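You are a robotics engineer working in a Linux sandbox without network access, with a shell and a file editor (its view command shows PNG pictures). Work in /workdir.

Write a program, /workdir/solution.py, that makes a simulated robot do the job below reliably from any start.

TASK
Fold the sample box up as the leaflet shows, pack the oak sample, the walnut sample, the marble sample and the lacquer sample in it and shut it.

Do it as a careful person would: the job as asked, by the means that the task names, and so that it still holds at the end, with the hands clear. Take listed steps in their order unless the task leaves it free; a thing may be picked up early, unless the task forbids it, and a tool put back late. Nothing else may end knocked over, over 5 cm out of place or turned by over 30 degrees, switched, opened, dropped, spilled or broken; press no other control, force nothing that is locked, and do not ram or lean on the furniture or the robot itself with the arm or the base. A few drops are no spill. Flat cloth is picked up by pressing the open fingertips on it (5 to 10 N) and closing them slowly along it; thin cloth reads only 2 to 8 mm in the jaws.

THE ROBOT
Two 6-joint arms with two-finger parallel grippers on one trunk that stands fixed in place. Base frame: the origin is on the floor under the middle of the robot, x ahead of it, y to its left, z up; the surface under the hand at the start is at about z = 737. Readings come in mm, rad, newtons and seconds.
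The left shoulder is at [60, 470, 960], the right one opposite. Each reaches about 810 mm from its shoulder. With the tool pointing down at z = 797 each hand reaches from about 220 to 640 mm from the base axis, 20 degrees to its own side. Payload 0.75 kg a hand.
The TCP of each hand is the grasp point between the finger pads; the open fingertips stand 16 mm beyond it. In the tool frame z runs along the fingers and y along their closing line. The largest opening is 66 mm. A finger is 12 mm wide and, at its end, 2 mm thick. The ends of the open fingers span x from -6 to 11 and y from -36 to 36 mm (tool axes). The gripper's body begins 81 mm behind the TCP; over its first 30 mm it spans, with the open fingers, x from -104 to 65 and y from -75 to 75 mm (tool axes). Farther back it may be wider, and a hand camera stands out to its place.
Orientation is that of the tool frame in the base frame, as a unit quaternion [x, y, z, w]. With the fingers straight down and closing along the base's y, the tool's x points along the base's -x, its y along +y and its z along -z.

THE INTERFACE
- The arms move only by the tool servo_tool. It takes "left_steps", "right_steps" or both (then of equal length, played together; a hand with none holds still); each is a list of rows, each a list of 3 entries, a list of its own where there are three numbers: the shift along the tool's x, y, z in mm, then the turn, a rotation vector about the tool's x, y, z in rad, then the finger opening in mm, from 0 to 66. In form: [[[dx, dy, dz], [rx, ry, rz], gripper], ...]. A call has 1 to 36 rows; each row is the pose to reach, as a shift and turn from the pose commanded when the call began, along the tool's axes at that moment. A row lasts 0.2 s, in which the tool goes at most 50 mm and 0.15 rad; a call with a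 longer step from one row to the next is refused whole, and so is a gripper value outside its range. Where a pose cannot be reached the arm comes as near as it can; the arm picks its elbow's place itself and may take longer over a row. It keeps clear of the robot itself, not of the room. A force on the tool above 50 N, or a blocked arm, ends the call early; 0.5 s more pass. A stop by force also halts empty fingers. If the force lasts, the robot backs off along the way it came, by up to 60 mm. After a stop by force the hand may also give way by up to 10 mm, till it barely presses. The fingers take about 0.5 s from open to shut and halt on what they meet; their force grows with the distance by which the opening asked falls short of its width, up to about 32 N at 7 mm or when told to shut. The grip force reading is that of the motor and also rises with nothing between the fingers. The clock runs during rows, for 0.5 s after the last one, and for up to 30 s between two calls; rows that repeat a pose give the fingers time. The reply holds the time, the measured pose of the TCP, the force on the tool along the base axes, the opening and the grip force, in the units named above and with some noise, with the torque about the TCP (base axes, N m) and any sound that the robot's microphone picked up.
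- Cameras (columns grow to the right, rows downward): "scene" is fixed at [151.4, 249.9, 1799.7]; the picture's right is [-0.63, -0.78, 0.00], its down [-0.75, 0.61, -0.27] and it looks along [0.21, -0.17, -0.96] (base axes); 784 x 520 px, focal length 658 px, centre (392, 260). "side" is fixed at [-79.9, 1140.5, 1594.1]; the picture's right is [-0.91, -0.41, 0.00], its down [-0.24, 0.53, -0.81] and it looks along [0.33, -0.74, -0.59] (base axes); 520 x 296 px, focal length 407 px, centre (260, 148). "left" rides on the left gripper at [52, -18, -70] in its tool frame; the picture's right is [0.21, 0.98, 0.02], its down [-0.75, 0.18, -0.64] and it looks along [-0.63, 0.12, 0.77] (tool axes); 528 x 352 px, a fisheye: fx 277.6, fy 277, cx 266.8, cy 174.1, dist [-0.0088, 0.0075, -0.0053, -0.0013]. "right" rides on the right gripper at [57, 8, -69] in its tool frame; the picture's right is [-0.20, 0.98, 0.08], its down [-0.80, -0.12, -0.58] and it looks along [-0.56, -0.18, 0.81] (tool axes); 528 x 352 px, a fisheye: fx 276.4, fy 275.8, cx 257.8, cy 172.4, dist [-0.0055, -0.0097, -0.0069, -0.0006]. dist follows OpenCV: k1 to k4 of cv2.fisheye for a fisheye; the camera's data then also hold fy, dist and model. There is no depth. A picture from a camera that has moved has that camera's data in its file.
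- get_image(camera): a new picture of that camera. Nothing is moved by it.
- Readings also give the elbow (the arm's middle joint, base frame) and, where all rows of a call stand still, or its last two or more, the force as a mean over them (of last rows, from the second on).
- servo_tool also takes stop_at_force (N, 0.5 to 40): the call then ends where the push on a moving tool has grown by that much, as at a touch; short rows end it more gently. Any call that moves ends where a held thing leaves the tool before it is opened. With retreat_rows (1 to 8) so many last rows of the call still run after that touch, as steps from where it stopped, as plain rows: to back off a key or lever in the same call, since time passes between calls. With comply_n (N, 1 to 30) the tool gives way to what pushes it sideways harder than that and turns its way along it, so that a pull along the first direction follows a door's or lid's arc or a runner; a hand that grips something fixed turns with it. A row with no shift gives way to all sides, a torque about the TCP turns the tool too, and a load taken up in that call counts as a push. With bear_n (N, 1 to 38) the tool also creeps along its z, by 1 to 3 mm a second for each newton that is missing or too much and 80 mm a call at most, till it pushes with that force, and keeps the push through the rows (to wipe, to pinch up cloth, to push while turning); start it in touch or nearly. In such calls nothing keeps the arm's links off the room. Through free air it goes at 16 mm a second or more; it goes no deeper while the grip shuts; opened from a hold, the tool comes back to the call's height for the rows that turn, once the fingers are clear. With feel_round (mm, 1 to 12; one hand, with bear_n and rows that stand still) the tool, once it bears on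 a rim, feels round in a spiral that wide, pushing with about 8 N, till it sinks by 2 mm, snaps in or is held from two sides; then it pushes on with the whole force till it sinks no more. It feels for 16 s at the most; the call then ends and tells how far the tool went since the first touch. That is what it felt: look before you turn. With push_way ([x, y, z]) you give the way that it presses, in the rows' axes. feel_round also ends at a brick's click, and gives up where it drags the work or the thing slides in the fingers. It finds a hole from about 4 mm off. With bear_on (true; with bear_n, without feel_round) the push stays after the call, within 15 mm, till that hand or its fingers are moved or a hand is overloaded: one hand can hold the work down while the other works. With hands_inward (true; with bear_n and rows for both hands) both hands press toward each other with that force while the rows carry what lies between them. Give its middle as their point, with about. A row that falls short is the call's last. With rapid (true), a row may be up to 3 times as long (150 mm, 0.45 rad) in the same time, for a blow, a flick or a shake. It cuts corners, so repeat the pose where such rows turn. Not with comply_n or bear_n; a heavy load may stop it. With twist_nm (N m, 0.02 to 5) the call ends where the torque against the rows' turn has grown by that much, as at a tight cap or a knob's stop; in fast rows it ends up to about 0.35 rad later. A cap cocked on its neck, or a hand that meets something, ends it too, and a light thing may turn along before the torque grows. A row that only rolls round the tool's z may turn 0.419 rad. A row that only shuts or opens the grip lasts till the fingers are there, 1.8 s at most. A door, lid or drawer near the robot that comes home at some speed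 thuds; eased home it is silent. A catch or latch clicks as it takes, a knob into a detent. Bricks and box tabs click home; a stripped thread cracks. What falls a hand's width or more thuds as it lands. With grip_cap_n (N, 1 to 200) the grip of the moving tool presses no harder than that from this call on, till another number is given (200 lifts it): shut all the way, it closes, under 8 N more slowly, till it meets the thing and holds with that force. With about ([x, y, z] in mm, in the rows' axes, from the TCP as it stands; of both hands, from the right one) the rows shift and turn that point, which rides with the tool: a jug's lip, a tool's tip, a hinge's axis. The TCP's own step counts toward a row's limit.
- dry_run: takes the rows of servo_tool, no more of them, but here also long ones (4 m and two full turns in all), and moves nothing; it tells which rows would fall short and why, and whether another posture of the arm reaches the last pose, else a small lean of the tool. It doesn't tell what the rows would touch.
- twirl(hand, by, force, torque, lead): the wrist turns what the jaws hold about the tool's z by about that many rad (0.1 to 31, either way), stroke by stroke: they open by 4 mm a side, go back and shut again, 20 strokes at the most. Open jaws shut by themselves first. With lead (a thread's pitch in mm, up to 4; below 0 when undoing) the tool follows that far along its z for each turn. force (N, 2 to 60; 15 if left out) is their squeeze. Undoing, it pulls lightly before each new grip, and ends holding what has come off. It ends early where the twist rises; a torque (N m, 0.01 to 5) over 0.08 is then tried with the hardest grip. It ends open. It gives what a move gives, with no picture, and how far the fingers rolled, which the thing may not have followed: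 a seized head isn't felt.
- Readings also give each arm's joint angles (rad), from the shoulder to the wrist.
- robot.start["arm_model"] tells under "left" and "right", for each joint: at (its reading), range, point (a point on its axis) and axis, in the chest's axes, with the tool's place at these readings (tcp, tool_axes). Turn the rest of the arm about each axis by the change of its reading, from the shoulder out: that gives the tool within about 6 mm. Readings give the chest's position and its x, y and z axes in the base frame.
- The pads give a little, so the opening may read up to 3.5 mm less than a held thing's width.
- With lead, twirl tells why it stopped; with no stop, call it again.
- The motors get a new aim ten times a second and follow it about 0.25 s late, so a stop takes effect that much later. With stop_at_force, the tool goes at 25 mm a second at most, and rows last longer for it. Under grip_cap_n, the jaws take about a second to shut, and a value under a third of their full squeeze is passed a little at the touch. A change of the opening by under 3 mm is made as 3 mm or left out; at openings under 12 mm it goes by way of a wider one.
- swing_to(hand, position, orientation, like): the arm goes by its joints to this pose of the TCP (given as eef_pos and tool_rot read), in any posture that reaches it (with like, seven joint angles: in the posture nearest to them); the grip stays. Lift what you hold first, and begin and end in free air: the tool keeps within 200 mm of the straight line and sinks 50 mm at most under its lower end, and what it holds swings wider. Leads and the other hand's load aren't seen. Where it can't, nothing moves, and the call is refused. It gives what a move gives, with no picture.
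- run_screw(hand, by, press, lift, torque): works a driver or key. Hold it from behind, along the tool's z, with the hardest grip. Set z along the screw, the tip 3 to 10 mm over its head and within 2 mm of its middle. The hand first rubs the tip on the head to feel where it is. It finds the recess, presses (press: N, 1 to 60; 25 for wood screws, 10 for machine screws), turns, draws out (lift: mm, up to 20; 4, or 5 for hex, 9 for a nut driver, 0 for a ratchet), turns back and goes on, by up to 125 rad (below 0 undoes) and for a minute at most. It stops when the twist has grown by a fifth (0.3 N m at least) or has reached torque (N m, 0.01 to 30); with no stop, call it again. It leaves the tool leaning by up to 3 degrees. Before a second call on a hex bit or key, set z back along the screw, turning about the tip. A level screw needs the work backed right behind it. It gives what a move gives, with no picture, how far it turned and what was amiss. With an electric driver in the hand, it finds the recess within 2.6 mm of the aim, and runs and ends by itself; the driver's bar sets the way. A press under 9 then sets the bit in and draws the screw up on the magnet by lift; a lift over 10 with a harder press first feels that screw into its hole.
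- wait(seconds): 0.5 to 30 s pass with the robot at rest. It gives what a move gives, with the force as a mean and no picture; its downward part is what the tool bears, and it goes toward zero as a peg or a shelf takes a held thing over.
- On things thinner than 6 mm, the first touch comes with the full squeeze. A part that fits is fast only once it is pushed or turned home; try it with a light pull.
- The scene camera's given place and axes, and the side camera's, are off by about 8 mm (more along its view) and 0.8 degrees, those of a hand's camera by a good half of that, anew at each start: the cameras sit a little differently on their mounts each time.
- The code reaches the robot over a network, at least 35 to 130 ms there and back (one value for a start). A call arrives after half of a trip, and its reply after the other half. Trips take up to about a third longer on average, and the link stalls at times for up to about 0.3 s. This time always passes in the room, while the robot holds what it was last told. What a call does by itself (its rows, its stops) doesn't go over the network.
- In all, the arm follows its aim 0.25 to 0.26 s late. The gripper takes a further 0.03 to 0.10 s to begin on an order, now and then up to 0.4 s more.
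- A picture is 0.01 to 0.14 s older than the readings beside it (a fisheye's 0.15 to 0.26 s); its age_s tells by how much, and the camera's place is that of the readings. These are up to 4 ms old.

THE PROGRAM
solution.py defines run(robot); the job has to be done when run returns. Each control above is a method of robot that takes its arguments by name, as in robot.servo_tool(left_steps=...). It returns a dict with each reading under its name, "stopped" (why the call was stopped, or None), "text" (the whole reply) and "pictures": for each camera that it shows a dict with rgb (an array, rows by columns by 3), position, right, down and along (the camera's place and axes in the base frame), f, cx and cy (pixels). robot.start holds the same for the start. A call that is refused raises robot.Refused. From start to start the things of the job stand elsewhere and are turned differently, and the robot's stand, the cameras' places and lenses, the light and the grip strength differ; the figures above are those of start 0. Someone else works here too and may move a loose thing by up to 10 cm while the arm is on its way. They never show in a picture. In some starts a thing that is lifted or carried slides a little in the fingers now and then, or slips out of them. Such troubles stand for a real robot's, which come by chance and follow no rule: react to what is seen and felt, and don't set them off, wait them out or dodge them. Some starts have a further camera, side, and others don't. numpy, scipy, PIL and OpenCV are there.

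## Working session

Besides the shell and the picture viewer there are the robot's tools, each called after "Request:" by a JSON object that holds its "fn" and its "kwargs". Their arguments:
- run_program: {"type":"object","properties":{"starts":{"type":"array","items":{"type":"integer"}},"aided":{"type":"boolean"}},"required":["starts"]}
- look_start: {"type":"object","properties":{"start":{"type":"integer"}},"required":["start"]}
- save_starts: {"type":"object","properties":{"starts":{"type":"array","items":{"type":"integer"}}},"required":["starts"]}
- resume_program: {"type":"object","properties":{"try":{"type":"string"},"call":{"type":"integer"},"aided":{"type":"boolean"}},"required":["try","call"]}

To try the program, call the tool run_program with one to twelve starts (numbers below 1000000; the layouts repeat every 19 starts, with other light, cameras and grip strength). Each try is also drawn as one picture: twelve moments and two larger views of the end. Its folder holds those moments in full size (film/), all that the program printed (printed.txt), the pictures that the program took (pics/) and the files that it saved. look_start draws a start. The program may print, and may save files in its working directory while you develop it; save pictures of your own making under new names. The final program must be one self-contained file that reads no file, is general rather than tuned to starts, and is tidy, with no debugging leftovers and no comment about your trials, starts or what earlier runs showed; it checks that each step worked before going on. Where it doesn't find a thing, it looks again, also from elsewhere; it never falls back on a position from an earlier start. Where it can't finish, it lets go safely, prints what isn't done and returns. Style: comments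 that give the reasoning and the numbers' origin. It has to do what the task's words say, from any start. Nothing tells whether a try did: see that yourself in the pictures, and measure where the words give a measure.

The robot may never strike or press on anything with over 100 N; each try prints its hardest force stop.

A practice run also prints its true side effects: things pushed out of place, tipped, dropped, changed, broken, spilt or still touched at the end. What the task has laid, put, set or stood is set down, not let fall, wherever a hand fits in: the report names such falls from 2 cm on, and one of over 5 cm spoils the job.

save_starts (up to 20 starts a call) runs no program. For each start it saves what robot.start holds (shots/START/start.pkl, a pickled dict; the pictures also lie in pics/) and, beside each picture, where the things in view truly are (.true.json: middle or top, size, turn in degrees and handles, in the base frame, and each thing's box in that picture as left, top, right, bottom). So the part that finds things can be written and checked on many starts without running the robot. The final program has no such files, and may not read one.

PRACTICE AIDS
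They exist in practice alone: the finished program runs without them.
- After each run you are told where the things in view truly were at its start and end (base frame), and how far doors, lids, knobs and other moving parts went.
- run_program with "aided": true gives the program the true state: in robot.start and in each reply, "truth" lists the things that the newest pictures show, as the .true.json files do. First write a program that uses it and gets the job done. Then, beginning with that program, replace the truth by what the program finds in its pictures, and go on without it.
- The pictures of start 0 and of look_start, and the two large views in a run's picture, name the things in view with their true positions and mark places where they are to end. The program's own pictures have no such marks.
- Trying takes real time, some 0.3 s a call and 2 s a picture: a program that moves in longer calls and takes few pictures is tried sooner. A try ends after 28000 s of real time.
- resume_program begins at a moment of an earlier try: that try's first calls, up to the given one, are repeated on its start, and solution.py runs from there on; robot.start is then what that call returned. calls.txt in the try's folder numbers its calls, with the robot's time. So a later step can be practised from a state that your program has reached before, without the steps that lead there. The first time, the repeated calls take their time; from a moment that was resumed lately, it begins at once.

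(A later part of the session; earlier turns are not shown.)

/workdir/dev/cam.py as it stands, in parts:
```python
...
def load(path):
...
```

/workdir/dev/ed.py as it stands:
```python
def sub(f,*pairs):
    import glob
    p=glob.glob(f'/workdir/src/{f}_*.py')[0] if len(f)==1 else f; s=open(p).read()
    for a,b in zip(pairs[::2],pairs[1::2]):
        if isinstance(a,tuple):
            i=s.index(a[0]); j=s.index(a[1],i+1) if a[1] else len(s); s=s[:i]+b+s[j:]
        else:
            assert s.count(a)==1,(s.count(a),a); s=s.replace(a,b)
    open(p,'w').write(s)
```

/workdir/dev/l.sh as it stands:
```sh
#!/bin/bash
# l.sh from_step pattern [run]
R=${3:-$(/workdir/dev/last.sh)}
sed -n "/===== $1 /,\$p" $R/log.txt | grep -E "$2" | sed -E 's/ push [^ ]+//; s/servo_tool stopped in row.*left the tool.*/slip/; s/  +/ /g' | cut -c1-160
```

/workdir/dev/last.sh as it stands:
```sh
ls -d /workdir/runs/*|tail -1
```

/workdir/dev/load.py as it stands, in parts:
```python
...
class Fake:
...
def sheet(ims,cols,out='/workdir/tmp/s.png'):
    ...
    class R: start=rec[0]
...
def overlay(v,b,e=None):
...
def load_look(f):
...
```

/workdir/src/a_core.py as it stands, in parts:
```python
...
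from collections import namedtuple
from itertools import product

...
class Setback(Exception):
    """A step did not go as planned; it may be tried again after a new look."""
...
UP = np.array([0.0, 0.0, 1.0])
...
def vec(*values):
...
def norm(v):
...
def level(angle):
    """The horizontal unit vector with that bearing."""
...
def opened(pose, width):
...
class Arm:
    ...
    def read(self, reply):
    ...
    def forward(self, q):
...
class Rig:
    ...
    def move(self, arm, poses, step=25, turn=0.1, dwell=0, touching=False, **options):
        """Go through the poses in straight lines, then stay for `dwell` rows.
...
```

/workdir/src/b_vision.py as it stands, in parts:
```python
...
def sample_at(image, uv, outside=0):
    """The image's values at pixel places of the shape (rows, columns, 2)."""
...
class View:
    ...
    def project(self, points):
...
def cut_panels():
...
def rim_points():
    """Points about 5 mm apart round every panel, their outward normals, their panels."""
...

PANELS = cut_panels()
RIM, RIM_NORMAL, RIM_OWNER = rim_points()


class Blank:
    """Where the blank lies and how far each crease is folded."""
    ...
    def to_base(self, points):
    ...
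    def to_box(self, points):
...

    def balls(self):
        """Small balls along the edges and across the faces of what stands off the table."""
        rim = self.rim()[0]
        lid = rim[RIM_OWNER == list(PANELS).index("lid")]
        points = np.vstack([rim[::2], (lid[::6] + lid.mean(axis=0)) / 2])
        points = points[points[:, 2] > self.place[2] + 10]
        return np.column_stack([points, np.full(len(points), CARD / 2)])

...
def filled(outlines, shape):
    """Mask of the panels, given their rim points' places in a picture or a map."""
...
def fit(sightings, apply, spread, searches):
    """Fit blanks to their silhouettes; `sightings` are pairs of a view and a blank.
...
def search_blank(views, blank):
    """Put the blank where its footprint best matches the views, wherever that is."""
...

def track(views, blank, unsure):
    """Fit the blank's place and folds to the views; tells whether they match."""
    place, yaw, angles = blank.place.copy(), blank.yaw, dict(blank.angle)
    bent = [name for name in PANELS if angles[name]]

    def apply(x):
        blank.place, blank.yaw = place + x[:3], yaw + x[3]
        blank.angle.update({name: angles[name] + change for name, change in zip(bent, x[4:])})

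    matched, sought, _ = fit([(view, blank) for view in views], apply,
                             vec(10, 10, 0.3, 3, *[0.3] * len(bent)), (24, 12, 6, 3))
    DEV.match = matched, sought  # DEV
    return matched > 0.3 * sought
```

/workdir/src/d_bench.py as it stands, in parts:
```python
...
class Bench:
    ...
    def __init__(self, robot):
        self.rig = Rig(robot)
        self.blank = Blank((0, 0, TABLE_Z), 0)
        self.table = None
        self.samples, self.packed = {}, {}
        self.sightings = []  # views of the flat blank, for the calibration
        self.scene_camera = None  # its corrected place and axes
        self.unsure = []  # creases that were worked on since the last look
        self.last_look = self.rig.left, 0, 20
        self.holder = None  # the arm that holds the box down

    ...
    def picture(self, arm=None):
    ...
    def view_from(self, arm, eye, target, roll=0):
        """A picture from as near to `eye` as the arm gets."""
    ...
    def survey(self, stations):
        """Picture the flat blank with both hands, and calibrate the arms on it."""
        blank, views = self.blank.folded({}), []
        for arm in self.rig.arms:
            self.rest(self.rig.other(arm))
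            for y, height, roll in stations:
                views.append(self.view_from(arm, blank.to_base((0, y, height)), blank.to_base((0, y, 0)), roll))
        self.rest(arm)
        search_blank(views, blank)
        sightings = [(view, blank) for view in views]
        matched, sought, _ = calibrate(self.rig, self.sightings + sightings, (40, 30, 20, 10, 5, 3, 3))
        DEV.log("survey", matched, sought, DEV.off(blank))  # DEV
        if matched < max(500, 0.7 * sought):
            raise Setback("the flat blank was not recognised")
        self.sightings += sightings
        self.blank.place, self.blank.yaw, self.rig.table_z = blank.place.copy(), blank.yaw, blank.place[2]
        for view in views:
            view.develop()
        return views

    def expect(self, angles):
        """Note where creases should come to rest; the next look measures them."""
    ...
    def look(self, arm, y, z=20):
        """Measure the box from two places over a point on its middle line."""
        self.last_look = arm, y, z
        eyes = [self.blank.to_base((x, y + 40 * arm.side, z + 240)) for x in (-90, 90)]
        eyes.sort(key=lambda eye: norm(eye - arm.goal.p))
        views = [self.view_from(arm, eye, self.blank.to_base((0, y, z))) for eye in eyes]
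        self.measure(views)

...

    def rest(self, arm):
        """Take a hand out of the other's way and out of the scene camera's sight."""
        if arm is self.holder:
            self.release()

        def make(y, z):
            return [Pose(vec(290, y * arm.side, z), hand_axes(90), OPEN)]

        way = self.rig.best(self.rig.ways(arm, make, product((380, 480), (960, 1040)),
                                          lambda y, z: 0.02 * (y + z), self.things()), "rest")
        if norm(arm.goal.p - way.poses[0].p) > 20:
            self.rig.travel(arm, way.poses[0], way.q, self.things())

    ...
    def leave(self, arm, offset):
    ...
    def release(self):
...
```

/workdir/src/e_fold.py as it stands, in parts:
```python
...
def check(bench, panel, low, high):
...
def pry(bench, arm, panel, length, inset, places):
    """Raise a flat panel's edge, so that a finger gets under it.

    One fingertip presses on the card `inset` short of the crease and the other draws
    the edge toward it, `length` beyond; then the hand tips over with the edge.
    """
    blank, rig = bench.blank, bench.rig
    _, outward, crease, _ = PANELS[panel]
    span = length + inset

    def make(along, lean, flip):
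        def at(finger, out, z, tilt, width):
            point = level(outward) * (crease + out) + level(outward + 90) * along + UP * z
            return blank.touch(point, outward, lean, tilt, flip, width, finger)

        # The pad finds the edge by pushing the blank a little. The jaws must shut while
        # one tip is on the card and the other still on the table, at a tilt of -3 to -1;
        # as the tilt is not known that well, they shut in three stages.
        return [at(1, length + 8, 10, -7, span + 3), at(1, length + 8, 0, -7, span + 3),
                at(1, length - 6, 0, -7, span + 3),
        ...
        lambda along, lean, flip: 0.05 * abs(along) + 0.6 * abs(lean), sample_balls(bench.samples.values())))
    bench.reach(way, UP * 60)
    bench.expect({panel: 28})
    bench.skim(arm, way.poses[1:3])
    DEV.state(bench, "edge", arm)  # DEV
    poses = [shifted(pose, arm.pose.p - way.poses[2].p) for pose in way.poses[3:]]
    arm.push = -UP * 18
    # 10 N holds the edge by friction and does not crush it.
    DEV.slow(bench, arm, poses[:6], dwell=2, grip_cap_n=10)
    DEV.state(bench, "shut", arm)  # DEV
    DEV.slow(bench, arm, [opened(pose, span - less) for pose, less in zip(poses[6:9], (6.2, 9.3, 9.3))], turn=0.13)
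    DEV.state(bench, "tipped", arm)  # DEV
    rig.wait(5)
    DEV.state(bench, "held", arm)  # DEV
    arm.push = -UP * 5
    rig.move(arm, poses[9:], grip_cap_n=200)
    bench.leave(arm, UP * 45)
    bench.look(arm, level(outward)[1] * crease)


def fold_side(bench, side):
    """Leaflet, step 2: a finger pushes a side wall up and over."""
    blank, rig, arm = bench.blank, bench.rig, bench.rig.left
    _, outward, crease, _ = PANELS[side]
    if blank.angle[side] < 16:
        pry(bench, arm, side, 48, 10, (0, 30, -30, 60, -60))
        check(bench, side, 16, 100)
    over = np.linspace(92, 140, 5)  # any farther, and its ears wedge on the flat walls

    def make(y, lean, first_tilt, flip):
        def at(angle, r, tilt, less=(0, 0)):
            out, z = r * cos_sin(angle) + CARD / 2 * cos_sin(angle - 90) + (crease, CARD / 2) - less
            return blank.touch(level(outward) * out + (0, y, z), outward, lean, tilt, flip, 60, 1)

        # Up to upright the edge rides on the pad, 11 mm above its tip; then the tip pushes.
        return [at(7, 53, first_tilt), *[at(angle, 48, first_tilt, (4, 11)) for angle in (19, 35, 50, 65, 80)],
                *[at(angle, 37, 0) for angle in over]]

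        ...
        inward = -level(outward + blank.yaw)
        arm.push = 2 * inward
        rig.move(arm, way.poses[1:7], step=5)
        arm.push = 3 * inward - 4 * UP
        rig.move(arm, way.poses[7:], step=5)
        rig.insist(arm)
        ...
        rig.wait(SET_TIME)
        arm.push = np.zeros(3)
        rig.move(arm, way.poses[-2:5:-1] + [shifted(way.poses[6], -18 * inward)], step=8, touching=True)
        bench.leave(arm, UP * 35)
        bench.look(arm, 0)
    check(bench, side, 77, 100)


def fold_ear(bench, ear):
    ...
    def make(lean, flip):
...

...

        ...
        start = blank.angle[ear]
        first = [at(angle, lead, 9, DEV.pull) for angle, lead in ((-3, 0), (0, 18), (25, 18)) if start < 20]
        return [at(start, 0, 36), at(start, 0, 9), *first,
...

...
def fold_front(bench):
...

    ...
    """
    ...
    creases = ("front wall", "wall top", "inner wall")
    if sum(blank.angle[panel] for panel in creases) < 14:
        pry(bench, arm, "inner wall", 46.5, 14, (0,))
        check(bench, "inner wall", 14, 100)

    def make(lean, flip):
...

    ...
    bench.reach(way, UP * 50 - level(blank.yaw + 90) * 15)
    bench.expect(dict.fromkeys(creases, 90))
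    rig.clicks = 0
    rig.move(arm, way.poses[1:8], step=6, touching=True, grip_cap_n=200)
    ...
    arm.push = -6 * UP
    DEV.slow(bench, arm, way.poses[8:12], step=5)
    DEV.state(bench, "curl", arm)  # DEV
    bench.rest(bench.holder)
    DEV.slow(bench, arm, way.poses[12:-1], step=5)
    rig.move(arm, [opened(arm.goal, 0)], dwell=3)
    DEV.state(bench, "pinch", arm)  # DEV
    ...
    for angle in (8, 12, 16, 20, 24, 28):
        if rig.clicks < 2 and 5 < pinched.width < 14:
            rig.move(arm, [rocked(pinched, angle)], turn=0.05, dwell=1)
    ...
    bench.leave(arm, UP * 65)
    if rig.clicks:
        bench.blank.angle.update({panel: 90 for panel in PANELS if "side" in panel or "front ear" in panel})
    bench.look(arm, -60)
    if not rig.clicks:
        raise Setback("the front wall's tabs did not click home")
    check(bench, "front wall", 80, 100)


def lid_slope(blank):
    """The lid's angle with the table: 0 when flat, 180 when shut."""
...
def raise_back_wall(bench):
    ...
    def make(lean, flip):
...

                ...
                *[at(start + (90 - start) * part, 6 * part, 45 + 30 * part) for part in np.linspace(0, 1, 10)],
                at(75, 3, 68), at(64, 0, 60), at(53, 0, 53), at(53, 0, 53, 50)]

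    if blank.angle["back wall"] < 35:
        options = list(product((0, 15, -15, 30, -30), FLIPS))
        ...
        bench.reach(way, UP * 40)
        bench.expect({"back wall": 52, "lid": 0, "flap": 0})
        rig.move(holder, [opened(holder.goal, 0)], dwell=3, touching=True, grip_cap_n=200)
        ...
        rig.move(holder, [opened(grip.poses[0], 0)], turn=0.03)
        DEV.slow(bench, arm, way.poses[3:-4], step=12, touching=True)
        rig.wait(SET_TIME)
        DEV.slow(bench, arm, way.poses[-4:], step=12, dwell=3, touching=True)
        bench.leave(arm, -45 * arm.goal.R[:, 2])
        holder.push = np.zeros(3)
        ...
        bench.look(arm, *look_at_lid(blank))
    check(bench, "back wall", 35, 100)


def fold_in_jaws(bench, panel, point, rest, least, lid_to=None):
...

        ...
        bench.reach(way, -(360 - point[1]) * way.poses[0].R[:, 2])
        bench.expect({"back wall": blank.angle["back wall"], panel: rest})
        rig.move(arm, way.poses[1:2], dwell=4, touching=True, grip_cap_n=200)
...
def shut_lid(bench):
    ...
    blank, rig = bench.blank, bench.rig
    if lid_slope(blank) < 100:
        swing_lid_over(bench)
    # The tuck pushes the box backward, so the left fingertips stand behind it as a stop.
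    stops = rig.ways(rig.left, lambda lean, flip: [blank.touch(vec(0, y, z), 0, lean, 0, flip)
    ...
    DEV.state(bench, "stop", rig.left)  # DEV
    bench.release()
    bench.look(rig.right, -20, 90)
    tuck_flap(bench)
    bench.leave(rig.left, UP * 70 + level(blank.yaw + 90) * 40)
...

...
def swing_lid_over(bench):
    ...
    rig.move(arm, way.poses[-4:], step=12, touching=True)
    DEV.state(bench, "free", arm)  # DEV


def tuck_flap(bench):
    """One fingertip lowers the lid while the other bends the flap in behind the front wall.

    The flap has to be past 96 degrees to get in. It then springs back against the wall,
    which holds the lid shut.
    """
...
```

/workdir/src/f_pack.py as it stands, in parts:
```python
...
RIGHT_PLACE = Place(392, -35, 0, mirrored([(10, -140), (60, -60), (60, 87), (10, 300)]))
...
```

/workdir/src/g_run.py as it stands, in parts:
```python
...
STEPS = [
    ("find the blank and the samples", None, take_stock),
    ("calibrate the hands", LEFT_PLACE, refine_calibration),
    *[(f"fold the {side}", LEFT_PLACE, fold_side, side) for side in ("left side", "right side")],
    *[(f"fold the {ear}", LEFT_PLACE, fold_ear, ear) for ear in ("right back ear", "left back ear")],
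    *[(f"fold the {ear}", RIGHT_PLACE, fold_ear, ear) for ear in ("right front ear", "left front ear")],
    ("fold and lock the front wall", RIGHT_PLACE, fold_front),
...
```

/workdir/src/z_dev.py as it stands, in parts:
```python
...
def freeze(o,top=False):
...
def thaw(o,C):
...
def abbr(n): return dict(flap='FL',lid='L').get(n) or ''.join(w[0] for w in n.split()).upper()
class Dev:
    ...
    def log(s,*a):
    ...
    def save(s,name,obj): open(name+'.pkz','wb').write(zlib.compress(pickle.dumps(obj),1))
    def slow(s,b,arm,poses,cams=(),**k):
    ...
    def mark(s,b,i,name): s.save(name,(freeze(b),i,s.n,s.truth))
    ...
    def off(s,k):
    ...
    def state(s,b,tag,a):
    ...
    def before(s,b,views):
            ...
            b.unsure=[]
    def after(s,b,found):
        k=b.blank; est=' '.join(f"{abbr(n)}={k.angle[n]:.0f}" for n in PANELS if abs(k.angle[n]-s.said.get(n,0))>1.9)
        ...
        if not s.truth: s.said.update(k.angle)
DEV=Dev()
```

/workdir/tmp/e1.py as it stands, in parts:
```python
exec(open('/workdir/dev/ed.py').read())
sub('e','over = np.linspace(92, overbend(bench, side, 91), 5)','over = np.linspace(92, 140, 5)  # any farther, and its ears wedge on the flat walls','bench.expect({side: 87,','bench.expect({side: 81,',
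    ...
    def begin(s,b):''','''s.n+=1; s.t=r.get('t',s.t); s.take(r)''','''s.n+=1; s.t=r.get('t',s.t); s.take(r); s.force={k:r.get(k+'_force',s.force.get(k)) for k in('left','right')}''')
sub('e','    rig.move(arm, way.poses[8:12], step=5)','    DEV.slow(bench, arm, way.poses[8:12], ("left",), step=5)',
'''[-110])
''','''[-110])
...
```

```bash
cd /workdir && cat > /tmp/p.py <<'E'
exec(open('/workdir/dev/ed.py').read())
sub('b',('def track(',None),'''def cues(view, table):
    """Two maps of what speaks for card at a pixel, and for a cut edge.

    The floor is tan too, so card's colour counts only where the table would show.
    A cut edge shows its flutes, as fine stripes of light and dark.
    """
    rays = view.rays(np.dstack(np.meshgrid(*map(np.arange, view.light.shape[::-1]))))
    behind = view.p + rays * (table.z - view.p[2]) / np.minimum(rays[..., 2:], -0.01)
    on_table = np.minimum(table.read(table.inside, behind), table.read(table.from_stand, behind)) > 5
    ripple = view.light - cv2.GaussianBlur(view.light, (0, 0), 1.5)
    ripple = np.sqrt(cv2.GaussianBlur(ripple ** 2, (0, 0), 1.2))
    grain = np.median(ripple[view.card > 0.9]) if (view.card > 0.9).any() else 1
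    return (np.minimum(view.card, on_table),
            np.float32(np.clip((ripple - 1.5 * grain) / 0.03, 0, 1) * (view.hidden == 0) * (view.warmth > 0.4)))


# Creases in a row can stand in for each other, so they are searched together.
CHAINS = [("front wall", "inner wall"), ("back wall", "lid")]


def search_folds(views, maps, blank, panels):
    """Set some creases to the angles that match the views best, from coarse to fine."""
    def folded(angles):
        angles = dict(zip(panels, angles))
        if "inner wall" in angles:
            angles["wall top"] = angles["inner wall"] / 2
        return blank.folded(angles)

    def likeness(angles):
        rim = folded(angles).rim()[0]
        # Card does not go under the table; what cannot be seen is left as expected.
        total = -100 * max(blank.place[2] - 1 - rim[:, 2].min(), 0) - 0.2 * abs(angles - expected).sum()
        for view, (card, cut) in zip(views, maps):
            uv = view.project(rim)
            total += card[filled(uv, card.shape) > 0].sum() + 15 * sample_at(cut, uv[None, RIM_CUT]).sum()
        return total

    expected = vec(*map(blank.angle.get, panels))
    coarse = product(range(0, 97, 12), range(-12, 121, 12)) if panels[1:] else zip(range(-39, 166, 3))
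    best = max([expected, *np.array(list(coarse))], key=likeness)
    for step in (5, 2, 1) if panels[1:] else (1,):
        best = max(best + step * np.array(list(product(range(-3, 4), repeat=len(panels)))), key=likeness)
    blank.angle.update(folded(best).angle)


def refine(views, blank, unsure, searches):
    """Fit place and folds to the silhouette; returns the share of it that matches."""
    place, yaw, angles = blank.place.copy(), blank.yaw, dict(blank.angle)
    bent = [name for name in PANELS if angles[name]]

    def apply(x):
        blank.place, blank.yaw = place + x[:3], yaw + x[3]
        blank.angle.update({name: angles[name] + change for name, change in zip(bent, x[4:])})

    matched, sought, _ = fit([(view, blank) for view in views], apply,
                             vec(10, 10, 0.1, 3, *[3 if name in unsure else 1 for name in bent]), searches)
    DEV.match = matched, sought  # DEV
    return matched / max(sought, 80)


def track(views, blank, unsure, table):
    """Find the blank's place and the `unsure` creases' angles; returns the share that matches."""
    maps, expected = [cues(view, table) for view in views], dict(blank.angle)
    groups = [chain for chain in CHAINS if set(chain) & set(unsure)]
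    groups += [(name,) for name in PANELS if name in unsure and name not in sum(CHAINS, ("wall top",))]
    for searches in ((24, 12, 6), (12, 6)):
        refine(views, blank, unsure, searches)
        blank.angle.update(expected)
        for panels in groups:
            search_folds(views, maps, blank, panels)
        expected = dict(blank.angle)
    return refine(views, blank, unsure, (6, 3, 3))
''',
'''RIM, RIM_NORMAL, RIM_OWNER = rim_points()
''','''RIM, RIM_NORMAL, RIM_OWNER = rim_points()
# The rim is a cut edge where no other panel lies close beyond it.
RIM_CUT = cdist(RIM + 1e3 * RIM_NORMAL, RIM - 1e3 * RIM_NORMAL).min(axis=1) > 6
''')
E
python3 /tmp/p.py; cat > dev/trk.py <<'E'
exec(open('/workdir/dev/load.py').read())
import multiprocessing as mp
cv2.setNumThreads(1)
def one(a):
    f,mode=a
    b,views,true,fresh=load_look(f); k=b.blank; rng=np.random.default_rng(len(f)+int(f[-8:-4])); un=list(b.unsure)
    if k.angle['back wall']>5: un+=['back wall','lid','flap']
    if mode:
        k.place[:2]+=rng.normal(0,6,2); k.yaw+=rng.normal(0,1.5)
        for n in un: k.angle[n]=rng.uniform(0,90) if n not in('lid','flap','wall top') else k.angle[n]+rng.normal(0,10)
    t=time.time(); share=track(views,k,un,b.table); t=time.time()-t
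    d=k.to_box(true.place); bad={n:k.angle[n]-true.angle[n] for n in PANELS if n in fresh}
    if 'wall top' in bad and 'inner wall' in bad: bad['inner wall']+=bad.pop('wall top')
    worst=max(map(abs,bad.values()),default=0)
    return (worst>4 or norm(d)>2.5 or share<0.7,f"{f[14:17]}.{f.split('start')[1].split('/')[0]}.{f[-8:-4]} m{mode} {share:.2f} {t:.0f}s err {d[0]:.0f},{d[1]:.0f},{k.yaw-true.yaw:.0f} un {','.join(map(abbr,dict.fromkeys(un)))} "+' '.join(f"{abbr(n)}={true.angle[n]:.0f}({k.angle[n]:.0f})" for n,e in bad.items() if abs(e)>3))
if __name__=='__main__':
    fs=[f for r in sys.argv[2:] for f in sorted(glob.glob(f'/workdir/runs/{r}*/look_*'))]
    with mp.Pool() as p: R=p.map(one,[(f,int(m)) for f in fs for m in sys.argv[1]],1)
    for bad,s in R:
        if bad: print(s)
    print(sum(b for b,_ in R),'bad of',len(R))
E
nproc; export OMP_NUM_THREADS=1 OPENBLAS_NUM_THREADS=1; time python3 dev/trk.py 01 058_start4 061 064 067
```

```text
2
058.4.0341 m0 0.78 1s err 1,1,0 un IW FW=-0(-3) IW=0(8)
058.4.0341 m1 0.76 1s err 1,1,0 un IW FW=-0(8) IW=0(-12)
058.4.0360 m0 0.76 1s err 0,0,0 un IW FW=-0(24) IW=19(-20)
058.4.0370 m0 0.88 0s err -0,-0,0 un  IW=19(24)
058.4.0370 m1 0.88 0s err -0,-0,0 un  IW=19(24)
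058.4.0393 m0 0.67 1s err 0,19,-0 un FW,WT,IW FW=54(77) IW=46(30)
061.4.0342 m0 0.75 1s err 0,-0,0 un IW FW=-0(22) IW=18(-20)
061.4.0342 m1 0.75 1s err 0,0,0 un IW FW=-0(23) IW=18(-20)
061.4.0351 m0 0.87 0s err -0,-0,0 un  WT=6(0)
061.4.0351 m1 0.88 0s err -0,-0,0 un  WT=6(0)
067.4.0350 m0 0.78 1s err 0,1,-0 un IW FW=-0(23) IW=19(-20)
067.4.0359 m0 0.88 0s err 0,-0,-0 un  WT=5(0)
067.4.0359 m1 0.88 0s err 0,-0,-0 un  WT=5(0)
067.4.0387 m0 0.82 1s err 1,0,0 un FW,WT,IW IW=101(126)
067.4.0387 m1 0.83 1s err 1,-0,0 un FW,WT,IW IW=101(117)
067.4.0420 m1 0.88 1s err 1,-0,0 un BW,L,FL FL=5(-0)
067.4.0443 m1 0.82 1s err -1,-0,0 un BW,RW,L,FL FL=-8(0)
067.4.0568 m0 0.78 1s err 1,2,1 un BW,L,FL IW=98(103) BW=58(63) L=22(13) FL=53(60) RW=76(79)
067.4.0568 m1 0.81 1s err 1,2,1 un BW,L,FL IW=98(103) RW=76(80)
19 bad of 80
real	0m20.683s
user	0m39.768s
sys	0m0.549s
```

```bash
cd /workdir && python3 - <<'E'
exec(open('/workdir/dev/load.py').read())
ims=[]
b,views,true,fresh=load_look('/workdir/runs/067_start4/look_0350.pkz')
for v in views:
    card,cut=cues(v,b.table)
    im=np.uint8(np.dstack([card*100+100,cut*255,100-card*100]))
    ims+=[im]
    for k in (true,true.folded({'front wall':23,'wall top':-10,'inner wall':-20})):
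        uv=v.project(k.rim()[0]); print(card[filled(uv,card.shape)>0].sum(),15*sample_at(cut,uv[None,RIM_CUT]).sum())
sheet(ims,2)
E
```

```text
36981.133 2638.9365
36942.105 2549.8914
28075.7 2003.9272
27635.703 1928.7852
```

View /workdir/tmp/s.png

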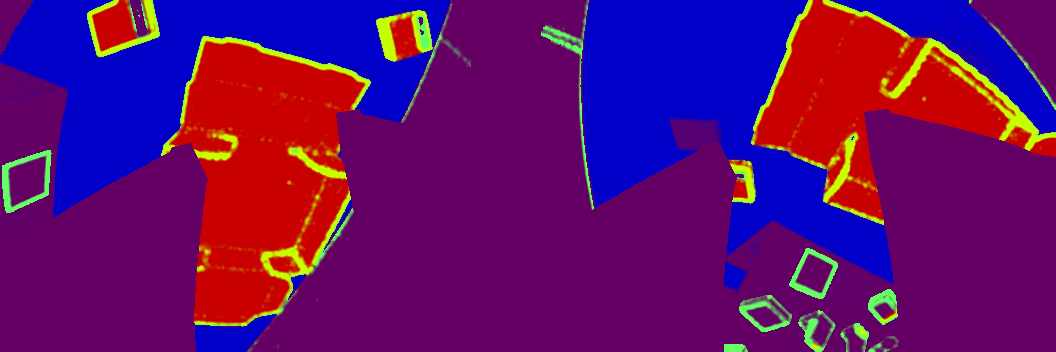

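```bash
cd /workdir && cat > /tmp/p.py <<'E'
exec(open('/workdir/dev/ed.py').read())
sub('b',('def search_folds(','def refine('),'''def search_folds(views, maps, blank, panels):
    """Set one or two creases to the angles that match the views best, from coarse to fine."""
    def folded(angles):
        angles = dict(zip(panels, angles))
        if "inner wall" in angles:
            angles["wall top"] = angles["inner wall"] / 3
        return blank.folded(angles)

    @lru_cache(None)
    def likeness(angles):
        rim = folded(angles).rim()[0]
        # Card does not go under the table; what cannot be seen is left as expected.
        total = -100 * max(blank.place[2] - rim[:, 2].min(), 0) - 0.2 * norm(np.subtract(angles, expected))
        for view, (card, cut) in zip(views, maps):
            uv = view.project(rim)
            total += card[filled(uv, card.shape) > 0].sum() + 15 * sample_at(cut, uv[None, RIM_CUT]).sum()
        return total

    def climbed(angles):
        for step in np.repeat((6, 3, 1), 4):
            angles = max(product(*[(a, a - step, a + step) for a in angles]), key=likeness)
        return angles

    expected = tuple(map(blank.angle.get, panels))
    coarse = product(range(0, 97, 12), range(0, 133, 12)) if panels[1:] else zip(range(-39, 166, 3))
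    starts = [expected, *sorted(coarse, key=likeness)[-4:]]
    blank.angle.update(folded(max(map(climbed, starts), key=likeness)).angle)


''','*[3 if name in unsure else 1','*[8 if name in unsure else 1')
sub('/workdir/dev/trk.py',"    if mode:","    if true.angle['wall top']>70: un=[n for n in un if n[:5] not in('front','wall ','inner')]; k.angle.update({'wall top':79,'inner wall':100})\n    if k.angle['wall top']==0: k.angle['wall top']=k.angle['inner wall']/4; k.angle['inner wall']*=.75\n    if mode:")
E
python3 /tmp/p.py; grep -n "^import\|^from" src/a_core.py; sed -i 's/^from itertools import/from functools import lru_cache\nfrom itertools import/' src/a_core.py; export OMP_NUM_THREADS=1 OPENBLAS_NUM_THREADS=1; time python3 dev/trk.py 01 058 059 061 062 063 064 066 067
```

```text
12:import re
13:from collections import namedtuple
14:from itertools import product
16:import cv2
17:import numpy as np
18:from scipy import ndimage
19:from scipy.optimize import linear_sum_assignment
20:from scipy.spatial.distance import cdist
21:from scipy.spatial.transform import Rotation
058.14.0356 m0 0.80 0s err -3,-3,-0 un  
058.14.0356 m1 0.80 0s err -3,-3,-0 un  
058.14.0373 m0 0.75 0s err -5,-1,-0 un RFE 
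058.14.0373 m1 0.74 0s err -5,-1,-0 un RFE 
058.14.0389 m0 0.76 0s err -4,-2,-0 un LFE LFE=67(63)
058.14.0389 m1 0.76 0s err -4,-2,-0 un LFE LFE=67(63)
058.14.0396 m0 0.72 0s err -4,-3,-0 un  
058.14.0396 m1 0.72 0s err -4,-3,-0 un  
058.14.0407 m0 0.69 0s err -4,-1,-0 un  
058.14.0407 m1 0.68 0s err -4,-1,-0 un  
058.14.0418 m0 0.66 0s err -2,-2,1 un LFE 
058.14.0418 m1 0.66 0s err -2,-2,1 un LFE 
058.14.0433 m0 0.78 1s err -3,-2,-1 un IW FW=-0(4) IW=0(-6)
058.14.0433 m1 0.78 1s err -3,-2,-1 un IW FW=-0(4) IW=0(-6)
058.14.0438 m0 0.81 0s err -3,-2,-0 un  
058.14.0438 m1 0.81 0s err -3,-2,-0 un  
058.14.0452 m0 0.77 0s err -2,-2,0 un IW IW=23(17)
058.14.0452 m1 0.77 1s err -2,-2,0 un IW IW=23(16)
058.14.0461 m0 0.78 0s err -3,-2,-0 un  IW=23(20)
058.14.0461 m1 0.78 0s err -3,-2,-0 un  IW=23(20)
058.4.0270 m0 0.98 0s err 2,-1,0 un LBE LBE=94(98)
058.4.0270 m1 0.98 0s err 2,-1,0 un LBE LBE=94(98)
058.4.0341 m0 0.81 0s err 1,1,0 un IW IW=0(4)
058.4.0341 m1 0.79 1s err 1,1,0 un IW FW=-0(6) IW=0(-10)
058.4.0393 m0 0.68 1s err 0,19,-0 un FW,WT,IW FW=54(77) IW=46(34)
059.14.0263 m0 0.94 1s err -2,0,-0 un LS,LFE,LBE LS=155(158) LBE=-63(-1)
059.14.0263 m1 0.94 1s err -2,0,-0 un LS,LFE,LBE LBE=-63(-1)
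066.4.0457 m0 0.69 1s err 0,-2,0 un BW,RW,L,FL FL=-9(0)
066.4.0457 m1 0.68 1s err 0,-2,0 un BW,RW,L,FL BW=37(40) FL=-9(0)
066.4.0469 m0 0.69 1s err 0,-1,-0 un BW,LW,L,FL FL=-11(-16)
066.4.0469 m1 0.69 1s err 0,-2,-0 un BW,LW,L,FL 
066.4.0481 m0 0.58 1s err 0,-0,0 un BW,FL,L FL=66(73)
066.4.0481 m1 0.58 1s err 0,0,0 un BW,FL,L FL=66(51)
067.4.0469 m0 0.79 1s err 2,-0,0 un BW,FL,L FL=66(73)
34 bad of 186
real	0m38.897s
user	1m15.377s
sys	0m0.970s
```

```bash
cd /workdir && sed -n '/^def calibrate/,/^def place_fixed/p' src/b_vision.py; cat > dev/ov.py <<'E'
exec(open('/workdir/dev/load.py').read())
ims=[]
for a in sys.argv[1:]:
    r,s,n=a.split('.'); b,views,true,fresh=load_look(f'/workdir/runs/{r}_start{s}/look_{int(n):04d}.pkz'); k=b.blank; un=list(b.unsure)
    if k.angle['back wall']>5: un+=['back wall','lid','flap']
    print(a,track(views,k,un,b.table),k.place,k.yaw,{abbr(n):round(x) for n,x in k.angle.items() if x})
    ims+=[overlay(v,k,e._replace(uv=e.uv[abs(m)<1.2])) for v,e,m in zip(views,DEV.fit['found'],np.split(DEV.fit['miss'],np.cumsum([len(e.uv) for e in DEV.fit['found']])))]
sheet(ims,2)
E
python3 dev/ov.py 066.4.481 058.14.418
```

```text
def calibrate(rig, sightings, searches):
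    """Fit the flat blank's places, the table's height and both arms' errors at once."""
    blanks = list({id(blank): blank for _, blank in sightings}.values())
    places = [(blank.place.copy(), blank.yaw) for blank in blanks]
    # The hands lie 2 to 6 degrees and the cameras some millimetres off their readings.
    arm_spread = [0.02, 0.008, 0.008, 0.05, 0.02, 0.05] + [1] * 3 + [3.5] * 3 + [0.007] * 3
    errors = np.concatenate([np.r_[arm.offset, arm.shift, arm.mount] for arm in rig.arms])

    def apply(x):
        for arm, values in zip(rig.arms, (errors + x[:30]).reshape(2, 15)):
            arm.offset, arm.shift, arm.mount = np.split(values, [6, 9])
        for blank, (place, yaw), change in zip(blanks, places, x[31:].reshape(-1, 3)):
            blank.place, blank.yaw = place + vec(*change[:2], x[30]), yaw + change[2]
        for view, _ in sightings:
            view.locate()

    goals = [arm.goal_q - arm.offset for arm in rig.arms]
    result = fit(sightings, apply, vec(*arm_spread * 2, 8, *[30, 30, 6] * len(blanks)), searches)
    for arm, goal in zip(rig.arms, goals):
        arm.goal_q = goal + arm.offset
        arm.goal = Pose(*arm.forward(arm.goal_q), arm.goal.width)
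    return result


def place_fixed_camera(view, blank):
066.4.481 0.5787476280834914 [394.87 -30.88 732.85] 3.175472671269122 {'FW': 90, 'WT': 76, 'IW': 103, 'BW': 38, 'L': -5, 'FL': 73, 'RS': 88, 'LS': 89, 'RFE': 90, 'LFE': 90, 'RBE': 94, 'LBE': 93, 'RW': 84, 'LW': 83}
058.14.418 0.6594982078853047 [391.5  -34.26 737.4 ] -1.3857639610845311 {'RS': 74, 'LS': 77, 'RFE': 88, 'LFE': 94, 'RBE': 93, 'LBE': 91}
```

View /workdir/tmp/s.png

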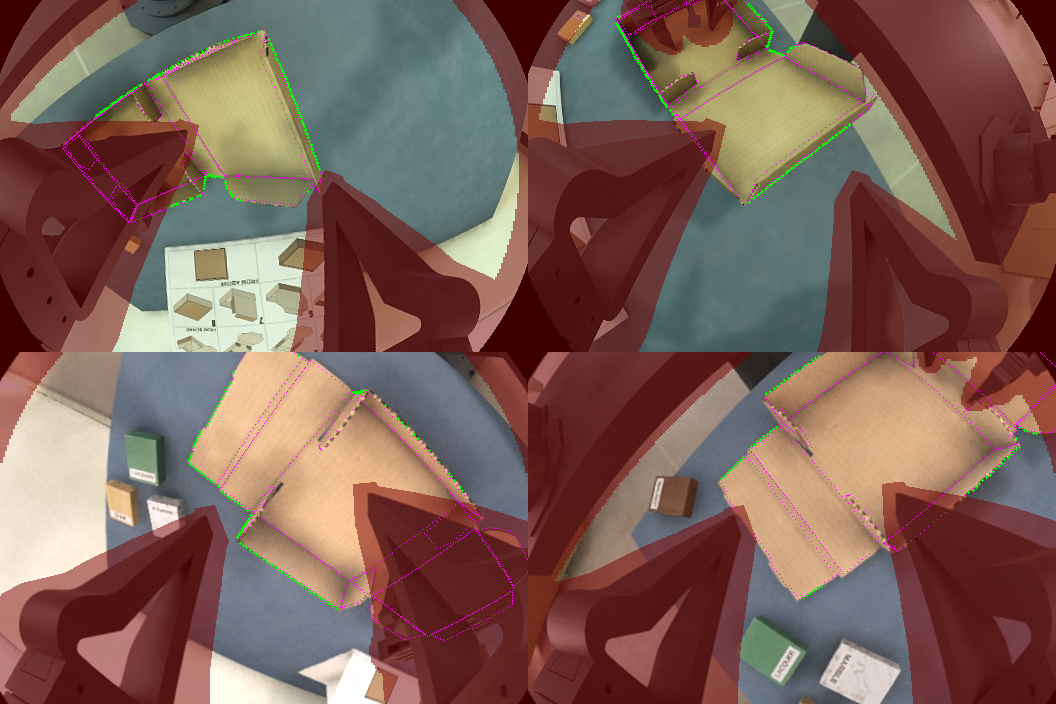

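```bash
cd /workdir && cat > /tmp/p.py <<'E'
exec(open('/workdir/dev/ed.py').read())
sub('b',
'''    """Fit the flat blank's places, the table's height and both arms' errors at once."""''','''    """Fit the blank's places and sides, the table's height and both arms' errors at once."""''',
'''    places = [(blank.place.copy(), blank.yaw) for blank in blanks]
''','''    before = [blank.folded({}) for blank in blanks]
''',
'''        for blank, (place, yaw), change in zip(blanks, places, x[31:].reshape(-1, 3)):
            blank.place, blank.yaw = place + vec(*change[:2], x[30]), yaw + change[2]
''','''        for blank, old, change in zip(blanks, before, x[31:].reshape(-1, 5)):
            blank.place, blank.yaw = old.place + vec(*change[:2], x[30]), old.yaw + change[2]
            for side, more in zip(SIDES, change[3:]):
                blank.angle[side] = old.angle[side] and old.angle[side] + more
''','*[30, 30, 6] * len(blanks)','*[30, 30, 6, 3, 3] * len(blanks)',
'''PANELS = cut_panels()
''','''PANELS = cut_panels()
SIDES = "left side", "right side"
''',
'''    def balls(self):
        """Small balls''','''    def height(self, panel):
        return self.rim()[0][RIM_OWNER == list(PANELS).index(panel), 2].max() - self.place[2]

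    def balls(self):
        """Small balls''')
sub('d',('''        eyes = [self.blank.to_base((x, y + 40''','''    def rest('''),
'''        eyes = [self.blank.to_base((x, y + aside * arm.side, z + 240)) for x, aside in ((-80, -30), (80, 70))]
        eyes.sort(key=lambda eye: norm(eye - arm.goal.p))
        views = [self.view_from(arm, eye, self.blank.to_base((0, y, z))) for eye in eyes]
        DEV.before(self, views)  # DEV
        near = self.blank.folded({})
        share, found = track(views, near, self.unsure, self.table), near
        if share < 0.7:  # it may have been shifted
            anywhere = self.blank.folded({})
            search_blank(views + [self.picture()], anywhere)
            if track(views, anywhere, self.unsure, self.table) > max(share + 0.05, 0.55):
                share, found = 1, anywhere
        DEV.after(found, share)  # DEV
        if share < 0.5:
            raise Setback("the box was not recognised")
        self.blank.place, self.blank.yaw, self.blank.angle = found.place, found.yaw, found.angle
        self.unsure = []

''',
'''"""Picture the flat blank with both hands''','''"""Picture the blank with both hands''',
'''        self.sightings += sightings
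''','''        self.sightings += sightings
        DEV.save("sightings", (freeze(self), freeze([v for v, _ in self.sightings]), [(id(k), freeze(k)) for _, k in self.sightings], DEV.truth))  # DEV
''','the flat blank was not recognised','the blank was not recognised','# views of the flat blank, for','# views of the blank, for')
sub('z',('    def after(','DEV=Dev()'),'''    def after(s,k,share):
        est=' '.join(f"{abbr(n)}={k.angle[n]:.0f}" for n in PANELS if abs(k.angle[n]-s.said.get(n,0))>1.9)
        s.log('  look',f'{share:.2f}',k.place[:2].round(),round(k.yaw),s.off(k),s.angles(k) if s.truth else est)
        if not s.truth: s.said.update(k.angle)
''')
sub('e','DEV.pull','7',
'''    blank, rig = bench.blank, bench.rig
    _, outward, crease, _ = PANELS[panel]
    span = length + inset
''','''    blank, rig = bench.blank, bench.rig
    _, outward, crease, _ = PANELS[panel]
    span = length + inset
    if blank.height(panel) > 14:
        return
''',
'''    DEV.slow(bench, arm, poses[:6], dwell=2, grip_cap_n=10)
''','''    rig.move(arm, [pose for pose in poses[:6] for _ in range(3)], grip_cap_n=10)
''',
'''    DEV.slow(bench, arm, [opened(pose, span - less)''','''    rig.move(arm, [opened(pose, span - less)''',
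'''    bench.look(arm, level(outward)[1] * crease)
''','''    bench.look(arm, level(outward)[1] * crease)
    if blank.height(panel) <= 14:
        raise Setback(f"the {panel} did not come up")
''',
'''    if blank.angle[side] < 16:
        pry(bench, arm, side, 48, 10, (0, 30, -30, 60, -60))
        check(bench, side, 16, 100)
''','''    pry(bench, arm, side, 48, 10, (0, 30, -30, 60, -60))
    start = max(blank.angle[side] - 20, 7)
''',
'''        return [at(7, 53, first_tilt), *[at(angle, 48, first_tilt, (4, 11)) for angle in (19, 35, 50, 65, 80)],
''','''        return [at(start, 53, first_tilt),
                *[at(max(angle, start + 10), 48, first_tilt, (4, 11)) for angle in (19, 35, 50, 65, 80)],
''',
'''    if sum(blank.angle[panel] for panel in creases) < 14:
        pry(bench, arm, "inner wall", 46.5, 14, (0,))
        check(bench, "inner wall", 14, 100)
''','''    if blank.angle["wall top"] > 70:  # it has clicked home already
        return
    pry(bench, arm, "inner wall", 46.5, 14, (0,))
''',
'''    bench.expect(dict.fromkeys(creases, 90))
''','''    bench.expect(dict(zip(creases, (54, 25, 70))))
''',
'''    DEV.slow(bench, arm, way.poses[8:12], step=5)
''','''    rig.move(arm, way.poses[8:12], step=5)
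''','''    DEV.slow(bench, arm, way.poses[12:-1], step=5)
''','''    rig.move(arm, way.poses[12:-1], step=5)
''','5 < pinched.width < 14','5 < pinched.width < 18',
'''    arm.push = np.zeros(3)
    rig.move(arm, [opened(arm.goal, 30), opened(pinched, 30)], dwell=2, touching=True)
    bench.leave(arm, UP * 65)
    if rig.clicks:
        bench.blank.angle.update({panel: 90 for panel in PANELS if "side" in panel or "front ear" in panel})
''','''    if rig.clicks:
        blank.angle.update({panel: 89.5 for panel in PANELS if "side" in panel or "front" in panel})
        blank.angle.update({"wall top": 79, "inner wall": 100})
        bench.unsure = []
    arm.push = np.zeros(3)
    rig.move(arm, [opened(arm.goal, 30), opened(pinched, 30)], dwell=2, touching=True)
    bench.leave(arm, UP * 65)
''',
'''        DEV.slow(bench, arm, way.poses[3:-4], step=12, touching=True)
''','''        rig.move(arm, way.poses[3:-4], step=12, touching=True)
        DEV.state(bench, "over", arm)  # DEV
''','''        DEV.slow(bench, arm, way.poses[-4:], step=12, dwell=3, touching=True)
''','''        rig.move(arm, way.poses[-4:], step=12, dwell=3, touching=True)
''','''{"back wall": 52, "lid": 0, "flap": 0}''','''{"back wall": 38, "lid": 3, "flap": 3}''',
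'''    if blank.angle["back wall"] < 35:''','''    if blank.angle["back wall"] < 28:''','''check(bench, "back wall", 35, 100)''','''check(bench, "back wall", 28, 100)''',
'at(75, 3, 68), at(64, 0, 60), at(53, 0, 53), at(53, 0, 53, 50)]','at(72, 3, 66), at(56, 2, 56), at(42, 2, 48), at(42, 2, 48, 50)]',
'''bench.expect({"back wall": blank.angle["back wall"], panel: rest})''','''bench.expect({**{name: blank.angle[name] for name in ("back wall", "lid", "flap")}, panel: rest})''',
'''    DEV.state(bench, "free", arm)  # DEV
''','''    DEV.state(bench, "free", arm)  # DEV
    bench.leave(arm, -60 * arm.goal.R[:, 2])
    bench.rest(arm)
    bench.release()
    bench.look(rig.right, -20, 90)
    if lid_slope(blank) < 95:
        raise Setback("the lid does not stay over the box")
''','if lid_slope(blank) < 100:','if lid_slope(blank) < 95:',
'''    bench.release()
    bench.look(rig.right, -20, 90)
    tuck_flap''','''    bench.look(rig.right, -20, 90)
    tuck_flap''',
'''    # The tuck pushes''','''    DEV.mark(bench, len(STEPS) - 1, "swung")  # DEV
    # The tuck pushes''')
sub('g','''for side in ("left side", "right side")]''','''for side in SIDES]''',
'''    *[(f"fold the {ear}", RIGHT_PLACE''','''    ("calibrate the hands again", RIGHT_PLACE, refine_calibration),
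    *[(f"fold the {ear}", RIGHT_PLACE''')
E
python3 /tmp/p.py; grep -n "measure\|survey" src/[efg]*.py; python3 dev/mk.py "DEV.patience=3"
```

```text
src/f_pack.py:25:    views = bench.survey([(250, 330, 0), (70, 380, -80), (-100, 330, -130),
src/g_run.py:7:    bench.survey([(-130, 220, 0), (0, 300, 70), (200, 230, -60)])
2245 lines
```

Request:
{"fn": "run_program", "kwargs": {"starts": [14], "aided": true}}

```text
start 14: the program ran to its end; ended at 546 s after 251 calls; force stops 0; side effects: none; picture: runs/068_start14/film.png
truly, at the start (base frame, mm): sample box middle [399.0, 244.0, 738.0], turned 7.0 degrees; oak sample middle [419.0, -22.0, 746.0], turned 65.0 degrees; sample box inside top [399.0, 246.0, 740.0], turned 7.0 degrees; walnut sample middle [294.0, -173.0, 746.0], turned -64.0 degrees; marble sample middle [284.0, -68.0, 746.0], turned 9.0 degrees; lacquer sample middle [429.0, -147.0, 746.0], turned 75.0 degrees; sample box front wall middle [413.0, 134.0, 738.0], turned to -0.0 degrees (shut 90.0, open 0.0); sample box wall top middle [417.0, 107.0, 738.0], turned to -0.0 degrees (shut 90.0, open 0.0); sample box left front ear middle [299.0, 118.0, 738.0], turned to -0.0 degrees (shut 90.0, open 0.0); sample box inner wall middle [420.0, 80.0, 738.0], turned to 0.0 degrees (shut 90.0, open 0.0); sample box left side middle [285.0, 229.0, 738.0], turned to 0.0 degrees (shut 90.0, open 0.0); sample box right front ear middle [528.0, 147.0, 738.0], turned to -0.0 degrees (shut 90.0, open 0.0); sample box right side middle [514.0, 259.0, 738.0], turned to 0.0 degrees (shut 90.0, open 0.0); sample box back wall middle [385.0, 354.0, 738.0], turned to -0.0 degrees (shut 90.0, open 0.0); sample box left back ear middle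 [271.0, 339.0, 738.0], turned to 0.0 degrees (shut 90.0, open 0.0); sample box right back ear middle [500.0, 368.0, 738.0], turned to 0.0 degrees (shut 90.0, open 0.0)
truly, at the end (base frame, mm): sample box middle [401.0, 70.0, 738.0], turned 1.0 degrees; oak sample middle [580.0, -308.0, 746.0], turned 108.0 degrees; sample box inside top [400.0, 72.0, 740.0], turned 1.0 degrees; walnut sample middle [290.0, -288.0, 746.0], turned -52.0 degrees; marble sample middle [488.0, -307.0, 746.0], turned -69.0 degrees; lacquer sample middle [550.0, -226.0, 746.0], turned 116.0 degrees; sample box left lid wing middle [293.0, 289.0, 738.0], turned to 0.0 degrees (shut 90.0, open 0.0); sample box lid flap middle [398.0, 387.0, 738.0], turned to -0.0 degrees (shut 90.0, open 0.0); sample box lid middle [398.0, 286.0, 738.0], turned to 0.0 degrees (shut 90.0, open 0.0); sample box left back ear middle [303.0, 180.0, 762.0], turned to -1.2 degrees (shut 90.0, open 0.0); sample box back wall middle [399.0, 181.0, 738.0], turned to 0.0 degrees (shut 90.0, open 0.0); sample box right lid wing middle [504.0, 291.0, 738.0], turned to 0.0 degrees (shut 90.0, open 0.0); sample box left side middle [305.0, 69.0, 762.0], turned to 80.4 degrees (shut 90.0, open 0.0); sample box right back ear middle [515.0, 182.0, 738.0], turned to 0.1 degrees (shut 90.0, open 0.0); sample box inner wall middle [402.0, -95.0, 738.0], turned to -0.0 degrees (shut 90.0, open 0.0); sample box left front ear middle [306.0, -43.0, 762.0], turned to -1.1 degrees (shut 90.0, open 0.0)
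truly, parts that move: sample box front wall turns from 90 (shut) to 0 (open) degrees: -0 at the start, -0 to -0 on the way, 0 at the end; sample box wall top turns from 90 (shut) to 0 (open) degrees: -0 at the start, -0 to -0 on the way, 0 at the end; sample box left front ear turns from 90 (shut) to 0 (open) degrees: -0 at the start, -7.1 to -0 on the way, -1.1 at the end; sample box inner wall turns from 90 (shut) to 0 (open) degrees: 0 at the start, 0 to 0 on the way, -0 at the end; sample box left side turns from 90 (shut) to 0 (open) degrees: 0 at the start, 0 to 135.6 on the way, 80.4 at the end; sample box right front ear turns from 90 (shut) to 0 (open) degrees: -0 at the start, -0 to 0.1 on the way, 0.1 at the end; sample box right side turns from 90 (shut) to 0 (open) degrees: 0 at the start, 0 to 0.1 on the way, 0.1 at the end; sample box back wall turns from 90 (shut) to 0 (open) degrees: -0 at the start, -0.2 to -0 on the way, 0 at the end
Could not fold the right side: the right side did not come up.
```

```bash
cd /workdir; dev/l.sh 0 "survey|SETB|!!|look|=====" | grep -v slip | cut -c1-110; dev/l.sh 18 "lag"
```

```text
#0 ===== 0 find the blank and the samples t=0
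#37 survey 1849 1853 err 2,-1,-2,0
#38 ===== 1 calibrate the hands t=77
#125 look 0.89 [399. 67.] -1 err 1,0,-2,0 
#140 survey 2620 2667 err 1,-1,-1,0
#140 ===== 2 fold the left side t=263
#156 look 0.99 [405. 66.] 0 err 0,0,-1,0 LS=27(est 32)
#165 look 0.99 [406. 65.] 0 err 1,-1,-1,0 LS=27(est 32)
#176 look 0.93 [406. 66.] 0 err 1,0,-2,0 LS=81 LFE=-1
#176 ===== 3 fold the right side t=374
#195 look 0.99 [399. 66.] 0 err 1,-1,-1,-1 
#195 SETBACK the right side did not come up
#200 look 0.98 [400. 66.] 0 err 2,-1,-1,-1 
#214 look 0.98 [392. 68.] 1 err 1,0,-1,0 
#214 SETBACK the right side did not come up
#219 look 0.99 [393. 68.] 1 err 2,0,-1,0 
#236 look 0.94 [413. 67.] 0 err 0,-1,-1,0 
#250 look 1.00 [402. 70.] 0 err 1,0,-1,-1 
#250 SETBACK the right side did not come up
```

```bash
cd /workdir && dev/l.sh 2 "edge|shut|tipped|plan lift"; python3 - <<'E'
exec(open('/workdir/dev/load.py').read())
st,*_=pickle.loads(zlib.decompress(open('runs/068_start14/state_3.pkz','rb').read())); b=thaw(st,{}); a=b.rig.left
d=np.loadtxt('runs/068_start14/joints.txt')
for r in d:
    if 180<r[0]<190 and r[1]>0:
        g,q,c,h,t=r[4:34].reshape(5,6); p,R=a.forward(q); pg,Rg=a.forward(g)
        print(int(r[0]),[b.blank.to_box(p+k*R[:,1]*30).round(1) for k in(1,-1)],'goal',[b.blank.to_box(pg+k*Rg[:,1]*30).round(1)[::2] for k in(1,-1)],r[36])
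print(b.blank.place)
E
```

```text
#140 plan lift the left side left (0, 0, -1) 7 7
#147 edge lag -1,0,0 w61.0 err -3,-1,-1,-1 
#148 shut lag -1,1,-1 w56.5 err -3,-1,-1,-1 LS=2
#149 tipped lag -1,1,0 w52.0 err -3,-1,-1,-1 LS=52
#178 plan lift the right side left (60, 10, 1) 4 4
#186 edge lag 2,-1,4 w61.0 err 1,0,-2,0 
#187 shut lag 0,2,-2 w52.0 err 4,-1,-2,0 
#188 tipped lag -1,3,-3 w47.2 err 4,-1,-2,-1 
#200 plan lift the right side left (60, 0, 1) 0 0
#205 edge lag 1,-1,2 w61.0 err 2,-1,-1,-1 
#206 shut lag 0,1,-2 w52.5 err 5,-2,-1,-1 
#207 tipped lag -1,3,-2 w48.0 err 6,-2,-1,-1 
#236 plan lift the right side left (60, 10, 1) 4 4
#241 edge lag 2,0,2 w61.0 err 5,-1,-1,0 
#242 shut lag -1,1,-1 w52.8 err 8,-2,-1,0 
#243 tipped lag -2,3,-2 w47.8 err 9,-3,-1,-1 
181 [array([147. ,  55. ,   9.6]), array([87.5, 54.7, 17.1])] goal [array([147.1,  11.1]), array([87.6, 18.4])] 0.0
182 [array([147. ,  54.7,   9.8]), array([87.5, 54.8, 17.2])] goal [array([147.1,  11.1]), array([87.6, 18.4])] 0.0
183 [array([147. ,  54.7,   9.8]), array([87.5, 54.8, 17.2])] goal [array([147.1,  11.1]), array([87.6, 18.4])] 0.0
184 [array([146.9,  55.8,   1.6]), array([87.4, 55.9,  8.9])] goal [array([147.1,   1.1]), array([87.6,  8.4])] -12.0
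185 [array([147. ,  54.9,   6.3]), array([87.4, 55. , 13.6])] goal [array([147.1,   2.7]), array([87.6, 10. ])] 0.0
186 [array([135.4,  53.2,   4.7]), array([75.8, 53.2, 11.5])] goal [array([133.1,   0.2]), array([73.6,  7.5])] 0.0
187 [array([135.4,  54.7,   3.9]), array([75.4, 55.6,  4.3])] goal [array([135.8,   5.5]), array([75.8,  6.3])] -18.0
188 [array([117.3,  56.7,  40.1]), array([72.2, 56.6,  0.5])] goal [array([118.3,  43.3]), array([73.7,  3.1])] -18.0
[406.08  65.78 735.42]
```

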